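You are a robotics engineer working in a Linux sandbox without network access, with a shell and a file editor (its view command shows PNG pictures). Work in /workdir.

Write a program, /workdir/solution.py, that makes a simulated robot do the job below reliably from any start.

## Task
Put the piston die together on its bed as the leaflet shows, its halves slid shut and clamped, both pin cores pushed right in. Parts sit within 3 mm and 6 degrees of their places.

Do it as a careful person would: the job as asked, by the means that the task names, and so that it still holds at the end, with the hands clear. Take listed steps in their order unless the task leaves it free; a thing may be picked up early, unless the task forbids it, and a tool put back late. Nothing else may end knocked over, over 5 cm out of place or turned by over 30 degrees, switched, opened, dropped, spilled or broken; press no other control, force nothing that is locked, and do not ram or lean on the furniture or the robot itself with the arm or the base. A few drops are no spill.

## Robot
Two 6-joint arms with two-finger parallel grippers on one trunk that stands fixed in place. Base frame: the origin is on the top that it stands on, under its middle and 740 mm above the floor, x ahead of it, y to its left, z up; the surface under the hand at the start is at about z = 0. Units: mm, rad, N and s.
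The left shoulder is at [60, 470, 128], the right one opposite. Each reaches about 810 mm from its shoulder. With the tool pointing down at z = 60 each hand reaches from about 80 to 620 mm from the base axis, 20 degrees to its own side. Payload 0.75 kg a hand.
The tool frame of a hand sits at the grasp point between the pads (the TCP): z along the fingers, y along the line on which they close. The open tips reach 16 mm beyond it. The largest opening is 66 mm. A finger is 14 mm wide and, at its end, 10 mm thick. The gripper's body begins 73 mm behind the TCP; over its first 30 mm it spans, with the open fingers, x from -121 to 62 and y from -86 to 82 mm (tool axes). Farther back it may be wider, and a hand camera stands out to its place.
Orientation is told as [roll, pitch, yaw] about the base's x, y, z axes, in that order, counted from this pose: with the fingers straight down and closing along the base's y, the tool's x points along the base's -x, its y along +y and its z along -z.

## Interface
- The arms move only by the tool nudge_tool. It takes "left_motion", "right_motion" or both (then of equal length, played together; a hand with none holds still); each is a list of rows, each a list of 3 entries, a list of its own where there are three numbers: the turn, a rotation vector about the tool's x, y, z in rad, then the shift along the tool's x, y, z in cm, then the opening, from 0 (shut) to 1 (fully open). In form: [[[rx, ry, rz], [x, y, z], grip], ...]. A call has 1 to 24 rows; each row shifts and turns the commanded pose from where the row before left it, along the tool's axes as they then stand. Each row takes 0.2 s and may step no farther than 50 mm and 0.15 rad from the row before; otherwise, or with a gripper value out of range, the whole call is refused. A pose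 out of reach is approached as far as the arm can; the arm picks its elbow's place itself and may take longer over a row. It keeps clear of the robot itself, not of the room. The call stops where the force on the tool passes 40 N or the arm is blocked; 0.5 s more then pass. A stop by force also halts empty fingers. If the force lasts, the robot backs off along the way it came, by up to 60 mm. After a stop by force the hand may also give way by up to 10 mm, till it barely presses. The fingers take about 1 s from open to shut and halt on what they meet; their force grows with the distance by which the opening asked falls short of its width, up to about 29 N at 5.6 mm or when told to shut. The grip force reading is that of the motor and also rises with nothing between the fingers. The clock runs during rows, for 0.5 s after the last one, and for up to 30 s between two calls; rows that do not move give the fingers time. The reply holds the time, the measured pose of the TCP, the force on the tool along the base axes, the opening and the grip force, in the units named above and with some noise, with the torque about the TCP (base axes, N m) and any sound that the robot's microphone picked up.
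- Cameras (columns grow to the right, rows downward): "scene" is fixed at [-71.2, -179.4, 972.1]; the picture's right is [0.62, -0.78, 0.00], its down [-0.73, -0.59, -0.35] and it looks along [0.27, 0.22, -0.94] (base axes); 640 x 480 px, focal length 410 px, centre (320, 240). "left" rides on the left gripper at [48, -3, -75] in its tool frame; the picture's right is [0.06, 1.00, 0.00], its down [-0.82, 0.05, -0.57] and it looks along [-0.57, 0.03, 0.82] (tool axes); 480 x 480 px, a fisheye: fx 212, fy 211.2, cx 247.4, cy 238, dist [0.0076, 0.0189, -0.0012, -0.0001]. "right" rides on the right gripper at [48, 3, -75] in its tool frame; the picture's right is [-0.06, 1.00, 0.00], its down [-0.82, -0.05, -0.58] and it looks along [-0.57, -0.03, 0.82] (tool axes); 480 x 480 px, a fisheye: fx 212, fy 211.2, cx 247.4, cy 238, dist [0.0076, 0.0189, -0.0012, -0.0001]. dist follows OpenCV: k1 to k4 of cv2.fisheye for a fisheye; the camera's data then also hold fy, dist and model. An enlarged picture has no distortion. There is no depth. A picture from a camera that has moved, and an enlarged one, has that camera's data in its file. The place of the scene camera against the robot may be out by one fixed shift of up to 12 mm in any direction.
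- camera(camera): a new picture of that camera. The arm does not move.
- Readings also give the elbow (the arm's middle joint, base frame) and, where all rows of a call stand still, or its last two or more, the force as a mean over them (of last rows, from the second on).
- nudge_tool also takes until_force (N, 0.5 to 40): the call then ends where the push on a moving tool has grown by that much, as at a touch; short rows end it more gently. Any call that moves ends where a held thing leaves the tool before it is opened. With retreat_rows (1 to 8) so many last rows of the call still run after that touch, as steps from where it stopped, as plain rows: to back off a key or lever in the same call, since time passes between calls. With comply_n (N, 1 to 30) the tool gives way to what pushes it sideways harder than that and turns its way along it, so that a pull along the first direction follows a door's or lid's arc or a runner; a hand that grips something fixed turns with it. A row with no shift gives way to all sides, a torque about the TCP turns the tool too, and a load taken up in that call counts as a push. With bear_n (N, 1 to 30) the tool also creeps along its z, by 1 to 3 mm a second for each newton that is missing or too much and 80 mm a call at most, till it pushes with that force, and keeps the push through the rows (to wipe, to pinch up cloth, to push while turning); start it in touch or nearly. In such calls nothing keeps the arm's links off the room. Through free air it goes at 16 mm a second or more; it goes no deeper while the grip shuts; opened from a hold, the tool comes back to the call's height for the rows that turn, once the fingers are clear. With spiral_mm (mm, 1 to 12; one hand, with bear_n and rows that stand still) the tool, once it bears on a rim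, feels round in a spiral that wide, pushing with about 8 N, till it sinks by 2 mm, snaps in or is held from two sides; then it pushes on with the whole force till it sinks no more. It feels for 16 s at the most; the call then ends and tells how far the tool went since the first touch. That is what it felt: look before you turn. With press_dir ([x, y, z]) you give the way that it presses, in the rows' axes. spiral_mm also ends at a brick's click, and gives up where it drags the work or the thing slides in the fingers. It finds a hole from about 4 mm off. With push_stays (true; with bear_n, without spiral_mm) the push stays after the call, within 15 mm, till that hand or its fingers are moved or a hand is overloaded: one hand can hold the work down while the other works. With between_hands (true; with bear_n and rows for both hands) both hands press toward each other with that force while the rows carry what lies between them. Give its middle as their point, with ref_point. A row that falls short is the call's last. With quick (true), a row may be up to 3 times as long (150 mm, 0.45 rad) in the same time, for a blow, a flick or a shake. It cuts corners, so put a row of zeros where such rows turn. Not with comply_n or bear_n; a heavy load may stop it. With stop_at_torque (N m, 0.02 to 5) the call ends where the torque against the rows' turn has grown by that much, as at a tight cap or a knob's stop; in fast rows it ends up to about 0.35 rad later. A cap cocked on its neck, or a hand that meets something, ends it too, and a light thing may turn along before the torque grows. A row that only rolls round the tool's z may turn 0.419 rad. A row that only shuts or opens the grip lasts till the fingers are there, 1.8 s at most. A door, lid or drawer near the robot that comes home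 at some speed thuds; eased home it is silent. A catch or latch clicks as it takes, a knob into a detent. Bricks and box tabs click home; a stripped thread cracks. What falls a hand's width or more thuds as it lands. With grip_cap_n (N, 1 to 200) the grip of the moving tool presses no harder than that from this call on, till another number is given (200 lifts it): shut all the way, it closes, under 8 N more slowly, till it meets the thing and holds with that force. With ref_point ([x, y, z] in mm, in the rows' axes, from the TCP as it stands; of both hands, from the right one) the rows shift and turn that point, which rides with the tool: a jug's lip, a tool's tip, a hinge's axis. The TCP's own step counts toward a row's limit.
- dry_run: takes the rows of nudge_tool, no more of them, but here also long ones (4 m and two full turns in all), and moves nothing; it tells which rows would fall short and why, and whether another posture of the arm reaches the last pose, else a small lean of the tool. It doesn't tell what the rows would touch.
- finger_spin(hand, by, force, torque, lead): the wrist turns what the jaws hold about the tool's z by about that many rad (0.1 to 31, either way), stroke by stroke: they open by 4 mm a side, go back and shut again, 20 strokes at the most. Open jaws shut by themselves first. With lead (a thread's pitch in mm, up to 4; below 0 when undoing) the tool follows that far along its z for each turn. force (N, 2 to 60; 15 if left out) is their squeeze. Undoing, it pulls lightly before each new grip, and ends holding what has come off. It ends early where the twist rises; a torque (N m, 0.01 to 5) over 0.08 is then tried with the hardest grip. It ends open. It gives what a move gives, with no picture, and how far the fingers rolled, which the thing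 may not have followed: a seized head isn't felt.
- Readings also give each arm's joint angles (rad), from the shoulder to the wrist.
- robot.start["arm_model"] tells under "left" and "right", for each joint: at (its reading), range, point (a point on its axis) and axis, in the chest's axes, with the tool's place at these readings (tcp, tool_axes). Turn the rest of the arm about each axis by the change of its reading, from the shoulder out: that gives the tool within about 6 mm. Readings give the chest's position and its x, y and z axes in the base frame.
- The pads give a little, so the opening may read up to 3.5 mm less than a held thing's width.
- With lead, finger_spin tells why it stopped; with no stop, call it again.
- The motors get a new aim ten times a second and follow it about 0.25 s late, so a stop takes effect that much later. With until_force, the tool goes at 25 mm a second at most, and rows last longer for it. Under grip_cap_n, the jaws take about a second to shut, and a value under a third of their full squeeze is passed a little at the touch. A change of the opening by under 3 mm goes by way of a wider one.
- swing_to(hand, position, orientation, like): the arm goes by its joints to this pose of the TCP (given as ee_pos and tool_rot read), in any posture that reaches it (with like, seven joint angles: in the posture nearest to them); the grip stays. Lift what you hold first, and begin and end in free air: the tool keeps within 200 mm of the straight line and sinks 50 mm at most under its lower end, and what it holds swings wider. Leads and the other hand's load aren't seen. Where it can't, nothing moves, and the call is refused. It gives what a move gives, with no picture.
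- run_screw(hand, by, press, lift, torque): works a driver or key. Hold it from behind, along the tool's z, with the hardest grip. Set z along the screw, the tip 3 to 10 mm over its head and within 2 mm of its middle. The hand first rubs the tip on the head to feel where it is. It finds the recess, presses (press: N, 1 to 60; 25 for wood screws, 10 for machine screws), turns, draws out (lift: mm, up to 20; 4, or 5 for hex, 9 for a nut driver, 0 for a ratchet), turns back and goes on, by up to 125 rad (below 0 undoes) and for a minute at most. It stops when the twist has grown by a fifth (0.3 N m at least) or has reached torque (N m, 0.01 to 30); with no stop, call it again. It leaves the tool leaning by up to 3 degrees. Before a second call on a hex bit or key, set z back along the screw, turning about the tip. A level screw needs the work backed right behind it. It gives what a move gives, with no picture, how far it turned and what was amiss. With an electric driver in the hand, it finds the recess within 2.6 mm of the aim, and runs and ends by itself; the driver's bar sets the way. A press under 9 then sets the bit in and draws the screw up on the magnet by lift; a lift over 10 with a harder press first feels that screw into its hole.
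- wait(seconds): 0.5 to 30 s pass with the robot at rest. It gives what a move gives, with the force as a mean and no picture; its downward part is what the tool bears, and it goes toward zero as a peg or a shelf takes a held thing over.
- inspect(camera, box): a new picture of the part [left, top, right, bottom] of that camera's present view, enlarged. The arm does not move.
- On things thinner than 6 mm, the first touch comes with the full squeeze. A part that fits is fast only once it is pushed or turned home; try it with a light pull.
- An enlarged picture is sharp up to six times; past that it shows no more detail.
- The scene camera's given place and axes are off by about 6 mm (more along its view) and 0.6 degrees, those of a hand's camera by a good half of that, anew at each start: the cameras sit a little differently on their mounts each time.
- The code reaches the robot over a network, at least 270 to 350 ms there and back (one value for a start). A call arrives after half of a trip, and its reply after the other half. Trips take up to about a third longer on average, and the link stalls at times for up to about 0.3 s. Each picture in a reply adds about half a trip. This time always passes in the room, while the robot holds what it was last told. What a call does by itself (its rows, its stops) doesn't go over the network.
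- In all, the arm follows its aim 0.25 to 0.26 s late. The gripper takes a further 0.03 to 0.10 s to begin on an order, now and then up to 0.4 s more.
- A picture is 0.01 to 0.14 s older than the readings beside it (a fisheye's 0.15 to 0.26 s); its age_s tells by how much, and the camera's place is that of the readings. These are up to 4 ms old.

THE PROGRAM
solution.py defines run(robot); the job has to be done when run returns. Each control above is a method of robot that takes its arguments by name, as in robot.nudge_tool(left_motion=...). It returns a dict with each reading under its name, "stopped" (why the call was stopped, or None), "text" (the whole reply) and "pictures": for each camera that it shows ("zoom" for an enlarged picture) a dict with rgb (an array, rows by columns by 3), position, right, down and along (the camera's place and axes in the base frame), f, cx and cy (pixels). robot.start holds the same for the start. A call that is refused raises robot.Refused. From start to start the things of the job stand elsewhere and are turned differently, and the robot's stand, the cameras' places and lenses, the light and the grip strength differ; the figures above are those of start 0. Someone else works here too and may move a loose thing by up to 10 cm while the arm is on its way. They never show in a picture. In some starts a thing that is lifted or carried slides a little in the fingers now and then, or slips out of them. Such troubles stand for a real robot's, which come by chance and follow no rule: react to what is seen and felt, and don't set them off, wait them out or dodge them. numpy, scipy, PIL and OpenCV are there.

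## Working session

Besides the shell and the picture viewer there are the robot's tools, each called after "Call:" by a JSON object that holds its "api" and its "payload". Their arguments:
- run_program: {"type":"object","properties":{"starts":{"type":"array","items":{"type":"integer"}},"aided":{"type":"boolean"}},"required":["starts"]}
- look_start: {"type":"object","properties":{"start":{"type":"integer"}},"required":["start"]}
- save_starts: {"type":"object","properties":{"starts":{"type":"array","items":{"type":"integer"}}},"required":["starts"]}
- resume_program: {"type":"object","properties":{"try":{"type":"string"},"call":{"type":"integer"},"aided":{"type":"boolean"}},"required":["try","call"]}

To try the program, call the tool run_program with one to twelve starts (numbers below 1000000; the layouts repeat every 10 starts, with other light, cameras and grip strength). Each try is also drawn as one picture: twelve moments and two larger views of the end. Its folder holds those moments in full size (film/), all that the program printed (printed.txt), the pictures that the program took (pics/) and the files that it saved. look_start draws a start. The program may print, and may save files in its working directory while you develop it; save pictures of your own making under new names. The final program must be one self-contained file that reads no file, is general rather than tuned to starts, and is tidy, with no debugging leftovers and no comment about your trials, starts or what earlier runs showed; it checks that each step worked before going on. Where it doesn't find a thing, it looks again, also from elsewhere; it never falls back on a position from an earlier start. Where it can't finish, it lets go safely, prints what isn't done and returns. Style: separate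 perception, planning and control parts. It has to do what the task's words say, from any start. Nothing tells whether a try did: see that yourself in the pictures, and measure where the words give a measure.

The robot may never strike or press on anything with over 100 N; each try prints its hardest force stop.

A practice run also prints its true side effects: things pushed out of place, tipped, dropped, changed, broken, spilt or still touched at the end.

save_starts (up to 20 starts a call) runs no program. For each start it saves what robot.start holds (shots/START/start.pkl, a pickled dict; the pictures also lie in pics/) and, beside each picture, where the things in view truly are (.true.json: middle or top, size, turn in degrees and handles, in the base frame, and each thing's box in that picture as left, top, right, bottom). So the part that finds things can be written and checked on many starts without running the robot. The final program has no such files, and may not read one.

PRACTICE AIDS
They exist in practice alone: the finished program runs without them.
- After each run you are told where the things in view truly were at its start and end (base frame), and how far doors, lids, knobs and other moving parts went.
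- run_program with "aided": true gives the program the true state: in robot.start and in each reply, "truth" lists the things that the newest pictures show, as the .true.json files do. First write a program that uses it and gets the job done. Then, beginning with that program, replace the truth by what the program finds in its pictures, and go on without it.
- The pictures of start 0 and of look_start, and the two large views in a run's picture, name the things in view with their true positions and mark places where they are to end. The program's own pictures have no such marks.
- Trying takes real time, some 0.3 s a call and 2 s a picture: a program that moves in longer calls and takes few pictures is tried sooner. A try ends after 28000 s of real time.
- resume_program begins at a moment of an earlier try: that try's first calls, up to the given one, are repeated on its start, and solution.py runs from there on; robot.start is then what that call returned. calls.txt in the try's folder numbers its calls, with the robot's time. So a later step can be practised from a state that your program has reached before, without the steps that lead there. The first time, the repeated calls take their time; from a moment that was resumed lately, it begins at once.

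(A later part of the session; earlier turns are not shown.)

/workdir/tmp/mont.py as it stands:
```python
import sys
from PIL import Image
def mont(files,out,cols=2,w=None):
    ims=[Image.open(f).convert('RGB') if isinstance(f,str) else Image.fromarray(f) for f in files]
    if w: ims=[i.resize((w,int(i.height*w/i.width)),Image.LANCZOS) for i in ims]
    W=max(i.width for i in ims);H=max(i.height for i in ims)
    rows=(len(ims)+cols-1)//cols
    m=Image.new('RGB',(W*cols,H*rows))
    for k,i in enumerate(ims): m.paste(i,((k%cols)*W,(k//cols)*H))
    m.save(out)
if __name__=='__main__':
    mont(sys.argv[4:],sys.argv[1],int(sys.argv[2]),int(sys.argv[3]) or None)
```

View /workdir/tmp/a.png

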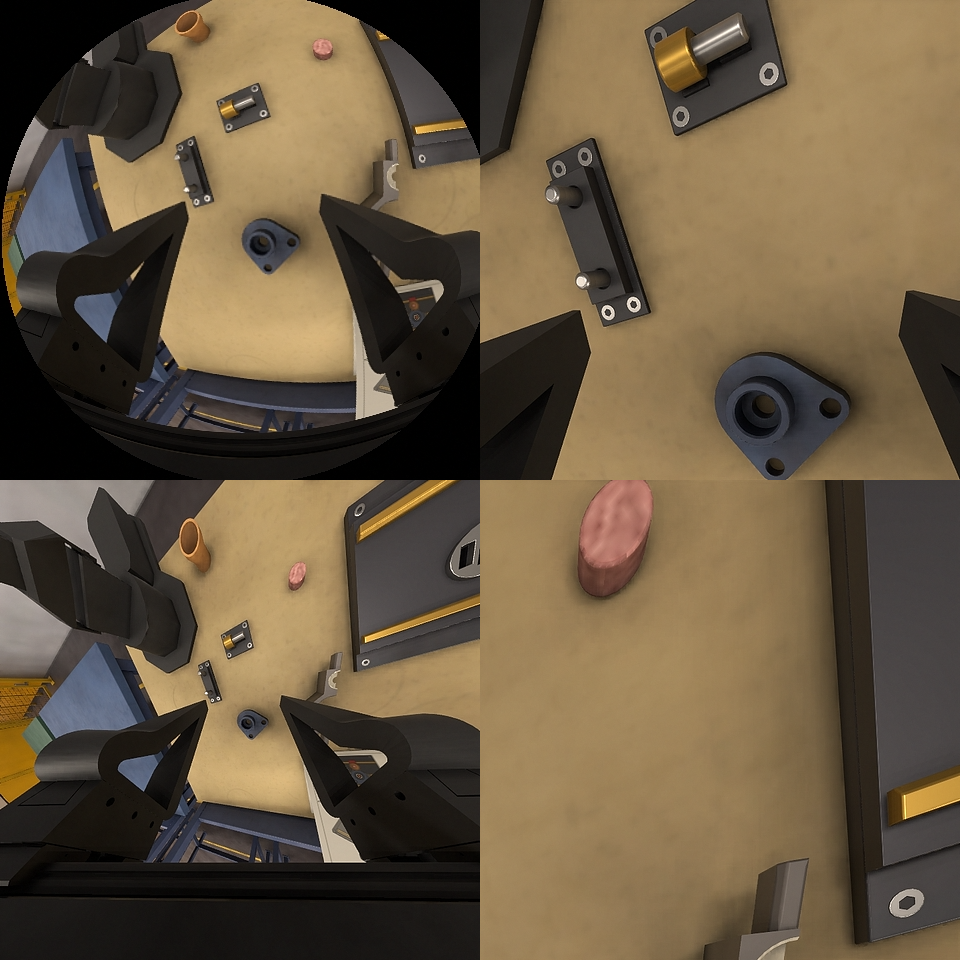

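```bash
mkdir -p /workdir/dev && cd /workdir && cat > dev/base.py <<'EOF'
import numpy as np, cv2, pickle, time, math
from scipy.spatial.transform import Rotation as Rot
R0=np.diag([-1.,1,-1])
def rpy(r=0,p=0,y=0): return Rot.from_euler('xyz',[r,p,y]).as_matrix()@R0
def rv(R): return Rot.from_matrix(R).as_rotvec()
def ex(v): return Rot.from_rotvec(v).as_matrix()
def project(pic,P):
    P=np.atleast_2d(P).astype(float)
    q=(P-pic['position'])@np.array([pic['right'],pic['down'],pic['along']]).T
    if pic.get('model')=='fisheye':
        r=np.hypot(q[:,0],q[:,1])+1e-9; th=np.arctan2(r,q[:,2]); k=pic['dist']
        d=th*(1+k[0]*th**2+k[1]*th**4+k[2]*th**6+k[3]*th**8)
        return np.c_[pic['cx']+pic['f']*d*q[:,0]/r,pic['cy']+pic['fy']*d*q[:,1]/r]
    return np.c_[pic['cx']+pic['f']*q[:,0]/q[:,2],pic['cy']+pic['f']*q[:,1]/q[:,2]]
class Log:
    def __init__(s,robot): s.robot=robot; s.items=[('start',{},robot.start)]; s.start=robot.start; s.Refused=robot.Refused; s.tag=''
    def __getattr__(s,name):
        def f(**k):
            r=getattr(s.robot,name)(**k); r['tag']=s.tag; s.items.append((name,k,r)); return r
        return f
    def save(s): pickle.dump(s.items,open('log.pkl','wb'))
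class Arm:
    def __init__(s,robot,h):
        s.robot=robot; s.h=h; s.r=robot.start
        s.p=np.array(s.r[h+'_ee_pos']); s.R=rpy(*s.r[h+'_tool_rot']); s.g=min(1,s.r[h+'_finger_gap']/66)
        pic=s.r['pictures'].get(h)
        if pic:
            s.cam_t=s.R.T@(pic['position']-s.p); s.cam_R=s.R.T@np.array([pic['right'],pic['down'],pic['along']]).T; s.pic=pic
    @property
    def mp(s): return np.array(s.r[s.h+'_ee_pos'])
    @property
    def mR(s): return rpy(*s.r[s.h+'_tool_rot'])
    def row(s,p,R,g=None):
        if g is not None: s.g=g
        out=[rv(s.R.T@R).tolist(),(s.R.T@(p-s.p)/10).tolist(),float(s.g)]
        s.p=np.array(p,float); s.R=R; return out
    def send(s,rows,**k):
        for i in range(0,len(rows),24):
            s.r=s.robot.nudge_tool(**{s.h+'_motion':rows[i:i+24]},**k)
            if s.r['stopped']: print('STOP',s.h,s.r['stopped']); s.p=s.mp; s.R=s.mR; break
        return s.r
    def rows(s,p,R=None,g=None,step=40,turn=.13):
        R=s.R if R is None else R; p=np.array(p,float); p0,Rs=s.p.copy(),s.R.copy(); w=rv(Rs.T@R)
        n=max(1,math.ceil(np.linalg.norm(p-p0)/step),math.ceil(np.linalg.norm(w)/turn))
        return [s.row(p0+(p-p0)*i/n,Rs@ex(w*i/n),g) for i in range(1,n+1)]
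    def go(s,p,R=None,g=None,hold=0,step=40,**k):
        rows=s.rows(p,R,g,step); rows+=[s.row(s.p,s.R) for _ in range(hold)]
        return s.send(rows,**k)
    def campic(s):
        C=s.mR@s.cam_R; d=dict(s.pic); d.update(position=s.mp+s.mR@s.cam_t,right=C[:,0],down=C[:,1],along=C[:,2]); return d
    def zoom(s,P,half):
        u=project(s.campic(),P)[0]
        return s.robot.inspect(camera=s.h,box=[int(u[0]-half),int(u[1]-half),int(u[0]+half),int(u[1]+half)])['pictures']['zoom']
    def shot(s): return s.robot.camera(camera=s.h)['pictures'][s.h]
EOF
cat > dev/survey1.py <<'EOF'
def run(robot):
    robot=Log(robot)
    try:
        L,Rr=Arm(robot,'left'),Arm(robot,'right')
        def view(a,name,P,yaw,pitch=0,dist=175,half=70,top=False):
            robot.tag=name
            R=rpy(0,pitch,np.radians(yaw)); P=np.array(P,float)
            d=np.array([0,0,-1.]) if top else R@a.cam_R[:,2]
            p=P-d*dist-R@a.cam_t
            a.go(p,R,hold=2)
            print(name,yaw,np.round(p),a.mp,a.r[a.h+'_tool_rot'],[l for l in a.r['text'].split('\n') if 'short' in l])
            a.shot(); a.zoom(P,half)
        for y in (0,-60,-120): view(L,'bed',[215,0,15],y,half=50)
        view(L,'bed',[215,0,15],-60,top=True,half=50)
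        for y in (-120,-60,0,60,120): view(L,'lhalf',[181,186,28],y,half=100)
        view(L,'lhalf',[181,186,28],0,top=True,half=100)
        for y in (0,-60): view(L,'lpin',[170,286,25],y,half=55)
        for y in (-60,0,60): view(L,'cores',[275,320,30],y,half=95)
        for y in (0,-60,-110): view(L,'clamp',[89,276,25],y,half=45)
        view(L,'ring',[14,276,25],-110,half=60)
        L.go([200,300,150],rpy()); L.go([350,470,200],rpy())
        for y in (0,60,120,-60,-120): view(Rr,'rhalf',[211,-169,28],y,half=100)
        view(Rr,'rhalf',[211,-169,28],0,top=True,half=100)
        for y in (0,70): view(Rr,'crown',[316,-291,22],y,half=65)
        for y in (70,0): view(Rr,'dowels',[230,-385,25],y,half=70)
        view(Rr,'foam',[75,-228,25],80,half=50)
        view(Rr,'cup',[11,-238,25],90,half=50)
        view(Rr,'sleeve',[70,-37,25],90,half=50)
        Rr.go([200,-200,150],rpy())
        robot.tag='fingers'
        for g in (1,.7,.4,.2,0):
            Rr.go(Rr.p,g=g,hold=3); print(Rr.r['right_finger_gap']); Rr.shot(); Rr.zoom(Rr.mp,90)
    finally: robot.save()
EOF
cat dev/base.py dev/survey1.py > solution.py
```

```text
(no output)
```

Call:
{"api": "run_program", "payload": {"starts": [9]}}

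```text
start 9: the program ran to its end; ended at 157 s after 115 calls; force stops 0; side effects: none; picture: runs/005_start9/film.png
truly, at the start (base frame, mm): side core middle [275.0, 371.0, 28.0], turned 90.0 degrees; side core middle [275.0, 269.0, 28.0], turned -90.0 degrees; wedge core middle [275.0, 320.0, 28.0], turned -90.0 degrees; left die half middle [181.0, 186.0, 24.0], turned -81.0 degrees; die clamp middle [11.0, 130.0, 17.0], turned -71.0 degrees; pin core middle [170.0, 286.0, 15.0], turned 0.0 degrees; dowel middle [206.0, -385.0, 19.0], turned -90.0 degrees; right die half middle [211.0, -169.0, 24.0], turned -81.0 degrees; die clamp middle [89.0, 276.0, 17.0], turned -67.0 degrees; pin core middle [170.0, -286.0, 15.0], turned 180.0 degrees; dowel middle [254.0, -385.0, 19.0], turned -90.0 degrees; ring insert middle [14.0, 276.0, 5.0], turned -119.0 degrees; crown die middle [316.0, -291.0, 12.0], turned -115.0 degrees; feeder sleeve middle [70.0, -37.0, 18.0], turned -101.0 degrees; foam filter middle [75.0, -228.0, 9.0], turned -90.0 degrees; pouring cup middle [11.0, -238.0, 20.0], turned -77.0 degrees
truly, at the end (base frame, mm): side core middle [275.0, 371.0, 28.0], turned 90.0 degrees; side core middle [275.0, 269.0, 28.0], turned -90.0 degrees; wedge core middle [275.0, 320.0, 28.0], turned -90.0 degrees; left die half middle [181.0, 186.0, 24.0], turned -81.0 degrees; die clamp middle [11.0, 130.0, 17.0], turned -71.0 degrees; pin core middle [170.0, 286.0, 15.0], turned 0.0 degrees; dowel middle [206.0, -385.0, 19.0], turned -90.0 degrees; right die half middle [211.0, -169.0, 24.0], turned -81.0 degrees; die clamp middle [89.0, 276.0, 17.0], turned -67.0 degrees; pin core middle [170.0, -286.0, 15.0], turned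 180.0 degrees; dowel middle [254.0, -385.0, 19.0], turned -90.0 degrees; ring insert middle [14.0, 276.0, 5.0], turned -119.0 degrees; crown die middle [316.0, -291.0, 12.0], turned -115.0 degrees; feeder sleeve middle [70.0, -37.0, 18.0], turned -101.0 degrees; foam filter middle [75.0, -228.0, 9.0], turned -90.0 degrees; pouring cup middle [11.0, -238.0, 20.0], turned -77.0 degrees
, -0.003, -2.096] []
lhalf -60 [153. 230.  98.] [154.8 227.7  97.7] [0.0, -0.005, -1.049] []
lhalf 0 [129. 183.  98.] [130.  187.3  97.3] [-0.005, -0.004, -0.001] []
lhalf 60 [157. 140.  98.] [156.5 142.4  98.3] [-0.007, 0.002, 1.046] []
lhalf 120 [209. 142.  98.] [201.3 146.   98.6] [0.004, 0.005, 1.904] ['left hand out of reach, approached as far as the arm can: row 8 (row 8: joint 6 at its end (1 is at the shoulder); short by 1.0 mm and 0.07 rad)']
lhalf 0 [230. 189. 130.] [231.5 183.7 127.6] [-0.007, 0.012, -0.187] []
lpin 0 [118. 283.  95.] [139.5 297.5  95.6] [-0.01, 0.005, -0.183] []
lpin -60 [142. 330.  95.] [170.7 337.2  95.4] [-0.009, -0.016, -1.225] []
cores -60 [247. 364. 100.] [275.4 355.7  98.3] [-0.021, -0.01, -1.232] []
cores 0 [223. 317. 100.] [248.3 312.   98.9] [-0.017, 0.007, -0.187] []
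cores 60 [251. 274. 100.] [266.8 267.5  98.8] [0.0, 0.017, 0.862] []
clamp 0 [ 37. 273.  95.] [ 59.  300.7  95.7] [-0.016, -0.006, -0.18] []
clamp -60 [ 61. 320.  95.] [ 90.3 342.6  94.9] [-0.004, -0.023, -1.229] []
clamp -110 [104. 326.  95.] [129.9 344.8  92.1] [0.0, -0.009, -2.1] []
ring -110 [ 29. 326.  95.] [117.1 342.6  95.6] [0.01, -0.017, -2.102] ["left hand out of reach, approached as far as the arm can: row 1 (row 1: the arm would meet the robot's body; short by 20.0 mm and 0.0 rad)"]
rhalf 0 [ 158. -166.   97.] [ 160.1 -166.6   98.2] [0.0, -0.003, 0.002] []
rhalf 60 [ 182. -214.   97.] [ 183.3 -212.6   94. ] [-0.01, 0.009, 1.044] []
rhalf 120 [ 235. -216.   97.] [ 235.3 -217.3   96.4] [-0.002, 0.007, 2.098] []
rhalf -60 [ 187. -122.   97.] [ 188.3 -124.1   96.4] [0.005, -0.007, -1.042] []
rhalf -120 [ 240. -124.   97.] [ 236.6 -127.1   96.2] [0.002, -0.003, -1.96] ['right hand out of reach, approached as far as the arm can: row 9 (row 9: joint 6 at its end (1 is at the shoulder); short by 4.0 mm and 0.122 rad)']
rhalf 0 [ 258. -172.  129.] [ 262.5 -168.4  123.9] [-0.007, 0.009, 0.126] []
crown 0 [ 263. -288.   91.] [ 280.3 -284.5   88.6] [-0.002, 0.014, 0.126] []
crown 70 [ 295. -340.   91.] [ 316.5 -332.9   89.6] [0.011, -0.002, 1.351] []
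dowels 70 [ 209. -434.   94.] [ 246.9 -434.1   92.1] [0.007, -0.009, 1.351] []
dowels 0 [ 177. -382.   94.] [ 207.8 -388.    94.1] [0.007, 0.005, 0.129] []
foam 80 [  63. -280.   94.] [  82.8 -304.6   92.9] [-0.002, -0.002, 1.518] []
cup 90 [   8. -291.   94.] [  30.2 -317.7   94.9] [-0.009, -0.003, 1.697] []
sleeve 90 [ 67. -90.  94.] [  62.2 -115.4   93.2] [-0.007, 0.002, 1.699] []
65.9
45.9
26.2
12.9
0.0
```

```bash
cd /workdir; cat > tmp/lg.py <<'EOF'
import pickle,sys,numpy as np
sys.path.insert(0,'/workdir/tmp'); sys.path.insert(0,'/workdir/dev')
from mont import mont
def pics(run,kind=None,tag=None):
    it=pickle.load(open(f'/workdir/runs/{run}/log.pkl','rb')); out=[]; last=it[0][2]
    for i,(n,k,r) in enumerate(it):
        if 't' in r: last=r
        for c,p in r.get('pictures',{}).items():
            p=dict(p); p.update(kind=c,cam=k.get('camera',c),tag=r.get('tag',''),i=i,read=last)
            if (kind is None or c==kind) and (tag is None or p['tag']==tag): out.append(p)
    return out
EOF
python3 -c "
from tmp.lg import *
z=pics('005_start9','zoom')
mont([p['rgb'] for p in z if p['tag']=='lhalf'],'tmp/a.png',3)
mont([p['rgb'] for p in z if p['tag']=='rhalf'],'tmp/b.png',3)
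mont([p['rgb'] for p in z if p['tag'] in('bed','cores')][:3]+[p['rgb'] for p in z if p['tag']=='cores'],'tmp/c.png',3)
"
```

```text
(no output)
```

View /workdir/tmp/a.png

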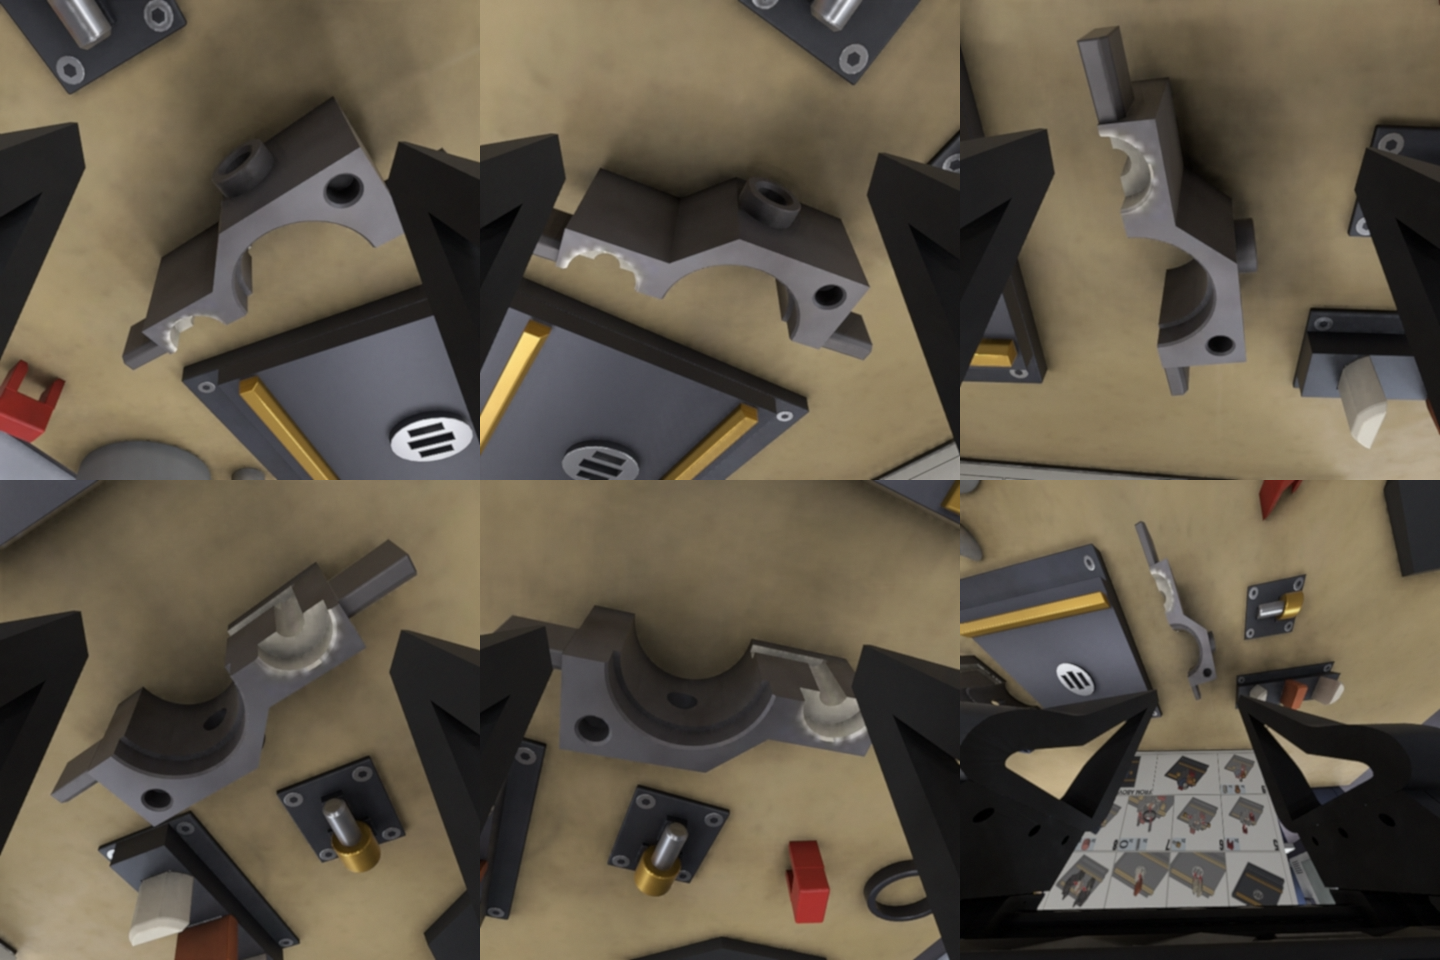

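View /workdir/tmp/c.png

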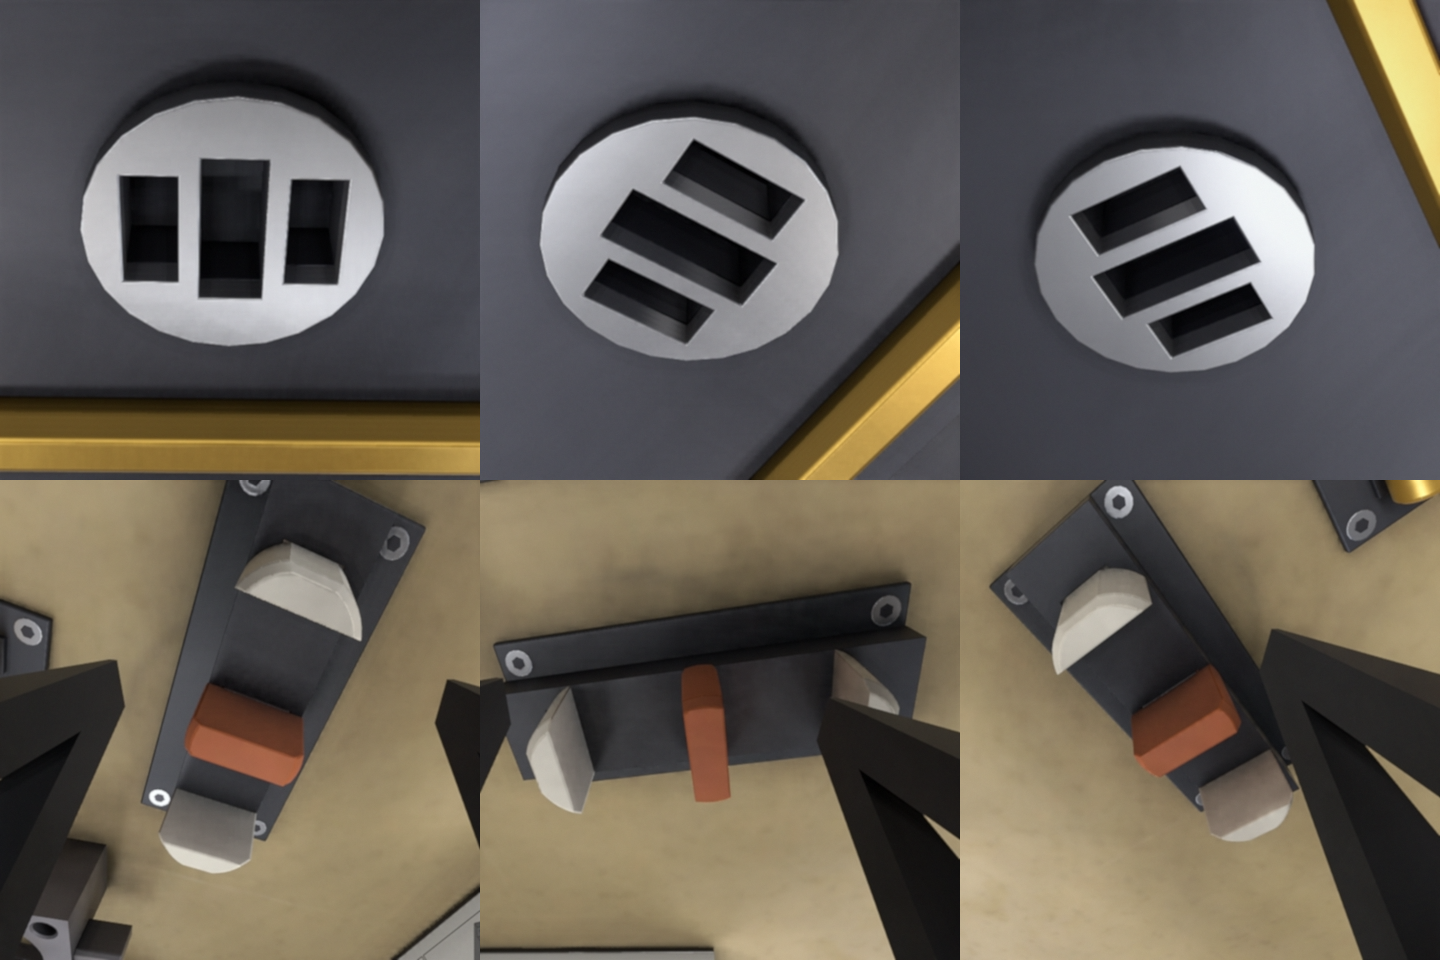

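```bash
cd /workdir; python3 -c "
from tmp.lg import *
z=pics('005_start9','zoom')
g=lambda t:[p['rgb'] for p in z if p['tag']==t]
mont(g('lpin')[:1]+g('clamp')[1:]+g('ring')+g('crown')+g('dowels')[:1]+g('foam')+g('cup')+g('sleeve')+g('fingers')[1::3],'tmp/a.png',4,400)
"
```

```text
(no output)
```

View /workdir/tmp/a.png

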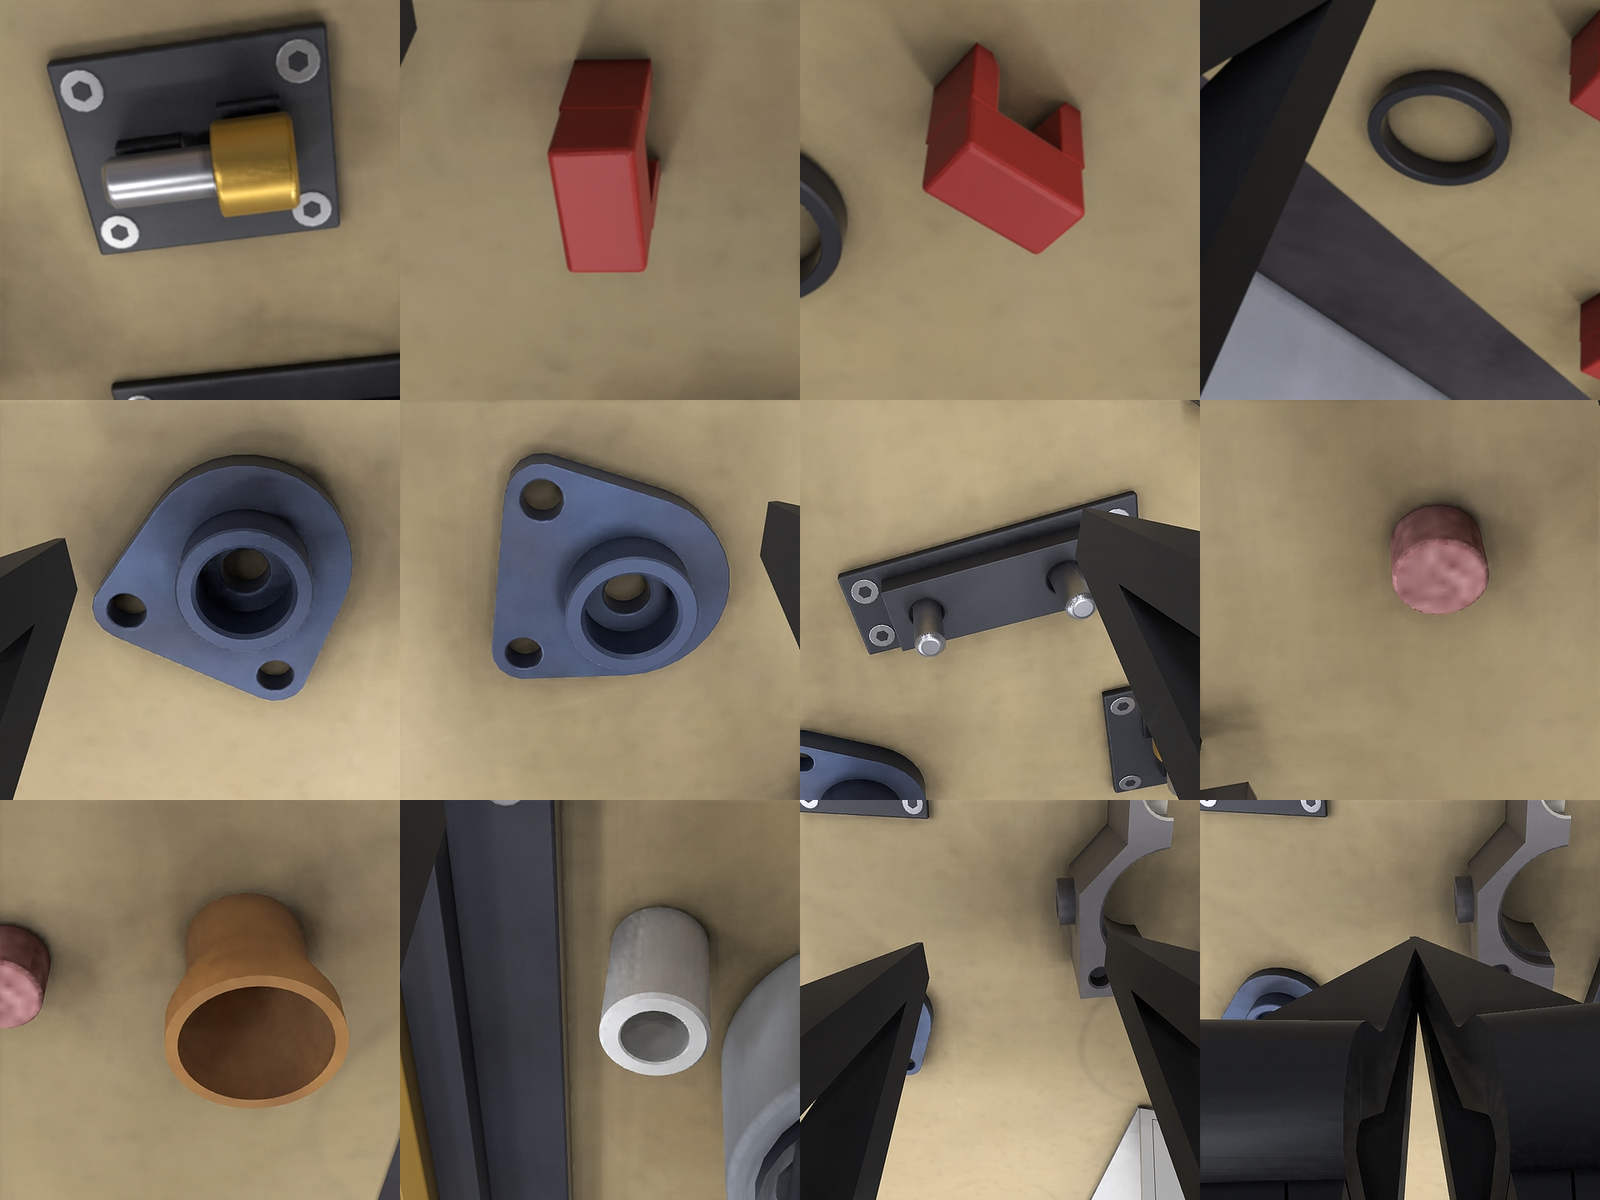

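```bash
cd /workdir
cat >> tmp/lg.py <<'EOF'
import json,cv2
def loadpic(f):
    d=json.load(open(f+'.json')); d={k:(np.array(v) if isinstance(v,list) else v) for k,v in d.items()}
    d['rgb']=cv2.imread(f+'.png')[...,::-1].copy(); return d
def back(p,u,z):
    d=p['along']+p['right']*(u[0]-p['cx'])/p['f']+p['down']*(u[1]-p['cy'])/p['f']
    return p['position']+d*(z-p['position'][2])/d[2]
EOF
python3 -c "
from tmp.lg import *
np.set_printoptions(precision=1,suppress=True)
p=loadpic('runs/003_start11/pics/007_zoom')
for n,u,z in [('bolt',(111,139),4),('bolt',(404,57),4),('bolt',(212,447),4),('bolt',(520,354),4),('corner',(89,128),4),('corner',(415,38),4),('corner',(200,470),4),('corner',(545,367),4),('disc',(307,215),20),('discL',(264,222),20),('discR',(350,207),20),('rail',(112,179),25),('rail',(115,192),25),('rail',(441,84),25),('rail',(445,97),25),('rail',(180,383),25),('rail',(183,395),25),('rail',(520,282),25),('rail',(524,294),25),('top',(186,425),16),('top',(532,321),16),('top',(433,69),16)]: print(n,back(p,u,z))
p=loadpic('runs/003_start11/pics/008_zoom')
for n,u,z in [('cbolt',(156,334),4),('cbolt',(352,278),4),('cbolt',(334,213),4),('cbolt',(140,267),4),('cc',(148,347),4),('cc',(365,286),4),('cc',(343,203),4),('cb',(137,322),18),('cb',(359,257),18),('cb',(127,274),18),('wedge',(236,258),51),('pbolt',(289,389),4),('pbolt',(363,367),4),('pbolt',(302,444),4),('pbolt',(377,422),4),('pc',(278,383),4),('pc',(370,357),4),('pc',(296,457),4),('pc',(390,429),4),('pin',(297,411),15),('pin',(324,403),15),('pin',(363,394),15),
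 ('h',(392,90),48),('h',(443,81),48),('hole',(407,101),48),('h',(398,157),48),('h',(436,184),48),('h',(447,233),48),('h',(470,228),48),('h',(459,170),48),('h',(447,105),48),('tab',(428,56),48),('tab',(438,54),48),('tab',(466,262),48),('tab',(476,260),48),('basin',(466,206),48)]: print(n,back(p,u,z))
p=loadpic('runs/003_start11/pics/009_zoom')
for n,u,z in [('dbolt',(439,179),4),('dbolt',(467,170),4),('dbolt',(500,301),4),('dbolt',(529,293),4),('dc',(422,174),4),('dc',(473,160),4),('dc',(493,316),4),('dc',(545,302),4),('dowel',(484,181),34),('dowel',(519,250),34),('pbolt',(327,347),4),('pbolt',(402,325),4),('pbolt',(352,404),4),('pbolt',(428,381),4),('hole',(276,45),8),('hole',(235,102),8),('boss',(302,87),24)]: print(n,back(p,u,z))
z=pics('005_start9','zoom'); f=[p for p in pics('005_start9') if p['kind']=='left']
mont([f[0+1]['rgb'],f[2]['rgb'],z[3]['rgb']],'tmp/a.png',3)
"
```

```text
bolt [300.9  77.6   4. ]
bolt [ 298.9 -100.     4. ]
bolt [114.   79.3   4. ]
bolt [112.4 -97.9   4. ]
corner [311.1  87.5   4. ]
corner [ 308.3 -110.4    4. ]
corner [104.   89.4   4. ]
corner [ 101.5 -108.2    4. ]
disc [218.7 -10.4  20. ]
discL [222.   13.6  20. ]
discR [216.  -34.7  20. ]
rail [269.7  86.7  25. ]
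rail [261.8  87.4  25. ]
rail [ 268.7 -108.    25. ]
rail [ 260.5 -107.2   25. ]
rail [147.6  87.   25. ]
rail [140.9  87.6  25. ]
rail [ 145.8 -106.9   25. ]
rail [ 138.8 -106.4   25. ]
top [126.9  90.2  16. ]
top [ 125.3 -107.6   16. ]
top [ 282.1 -109.7   16. ]
cbolt [262.5 381.9   4. ]
cbolt [261.2 246.    4. ]
cbolt [310.7 246.1   4. ]
cbolt [312.4 382.4   4. ]
cc [255.2 388.9   4. ]
cc [253. 239.   4.]
cc [316.  238.3   4. ]
cb [269.4 389.8  18. ]
cb [269.2 237.2  18. ]
cb [304.5 389.3  18. ]
wedge [280.7 313.   51. ]
pbolt [198.7 305.5   4. ]
pbolt [198.5 254.7   4. ]
pbolt [160.3 306.1   4. ]
pbolt [159.7 255.4   4. ]
pc [204.9 311.5   4. ]
pc [203.8 248.5   4. ]
pc [153.1 311.9   4. ]
pc [152.6 248.4   4. ]
pin [179.6 302.9  15. ]
pin [179.5 284.7  15. ]
pin [177.7 258.8  15. ]
h [368.2 184.1  48. ]
h [364.2 149.   48. ]
hole [357.2 176.5  48. ]
h [319.1 193.2  48. ]
h [292.7 174.   48. ]
h [257.  176.5  48. ]
h [255.8 161.   48. ]
h [297.7 156.6  48. ]
h [346.1 151.3  48. ]
tab [385.6 153.7  48. ]
tab [385.  146.7  48. ]
tab [233.9 170.1  48. ]
tab [233.2 163.4  48. ]
basin [271.6 159.2  48. ]
dbolt [ 279.  -388.9    4. ]
dbolt [ 279.5 -408.8    4. ]
dbolt [ 190.  -388.1    4. ]
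dbolt [ 189.6 -407.8    4. ]
dc [ 285.5 -380.1    4. ]
dc [ 284.9 -415.6    4. ]
dc [ 182.1 -379.5    4. ]
dc [ 181.  -414.5    4. ]
dowel [ 258.3 -397.9   34. ]
dowel [ 208.9 -397.3   34. ]
pbolt [ 193.9 -272.8    4. ]
pbolt [ 193.5 -323.1    4. ]
pbolt [ 155.  -271.9    4. ]
pbolt [ 154.8 -322.4    4. ]
hole [ 399.5 -327.5    8. ]
hole [ 368.1 -285.     8. ]
boss [ 358.1 -322.6   24. ]
```

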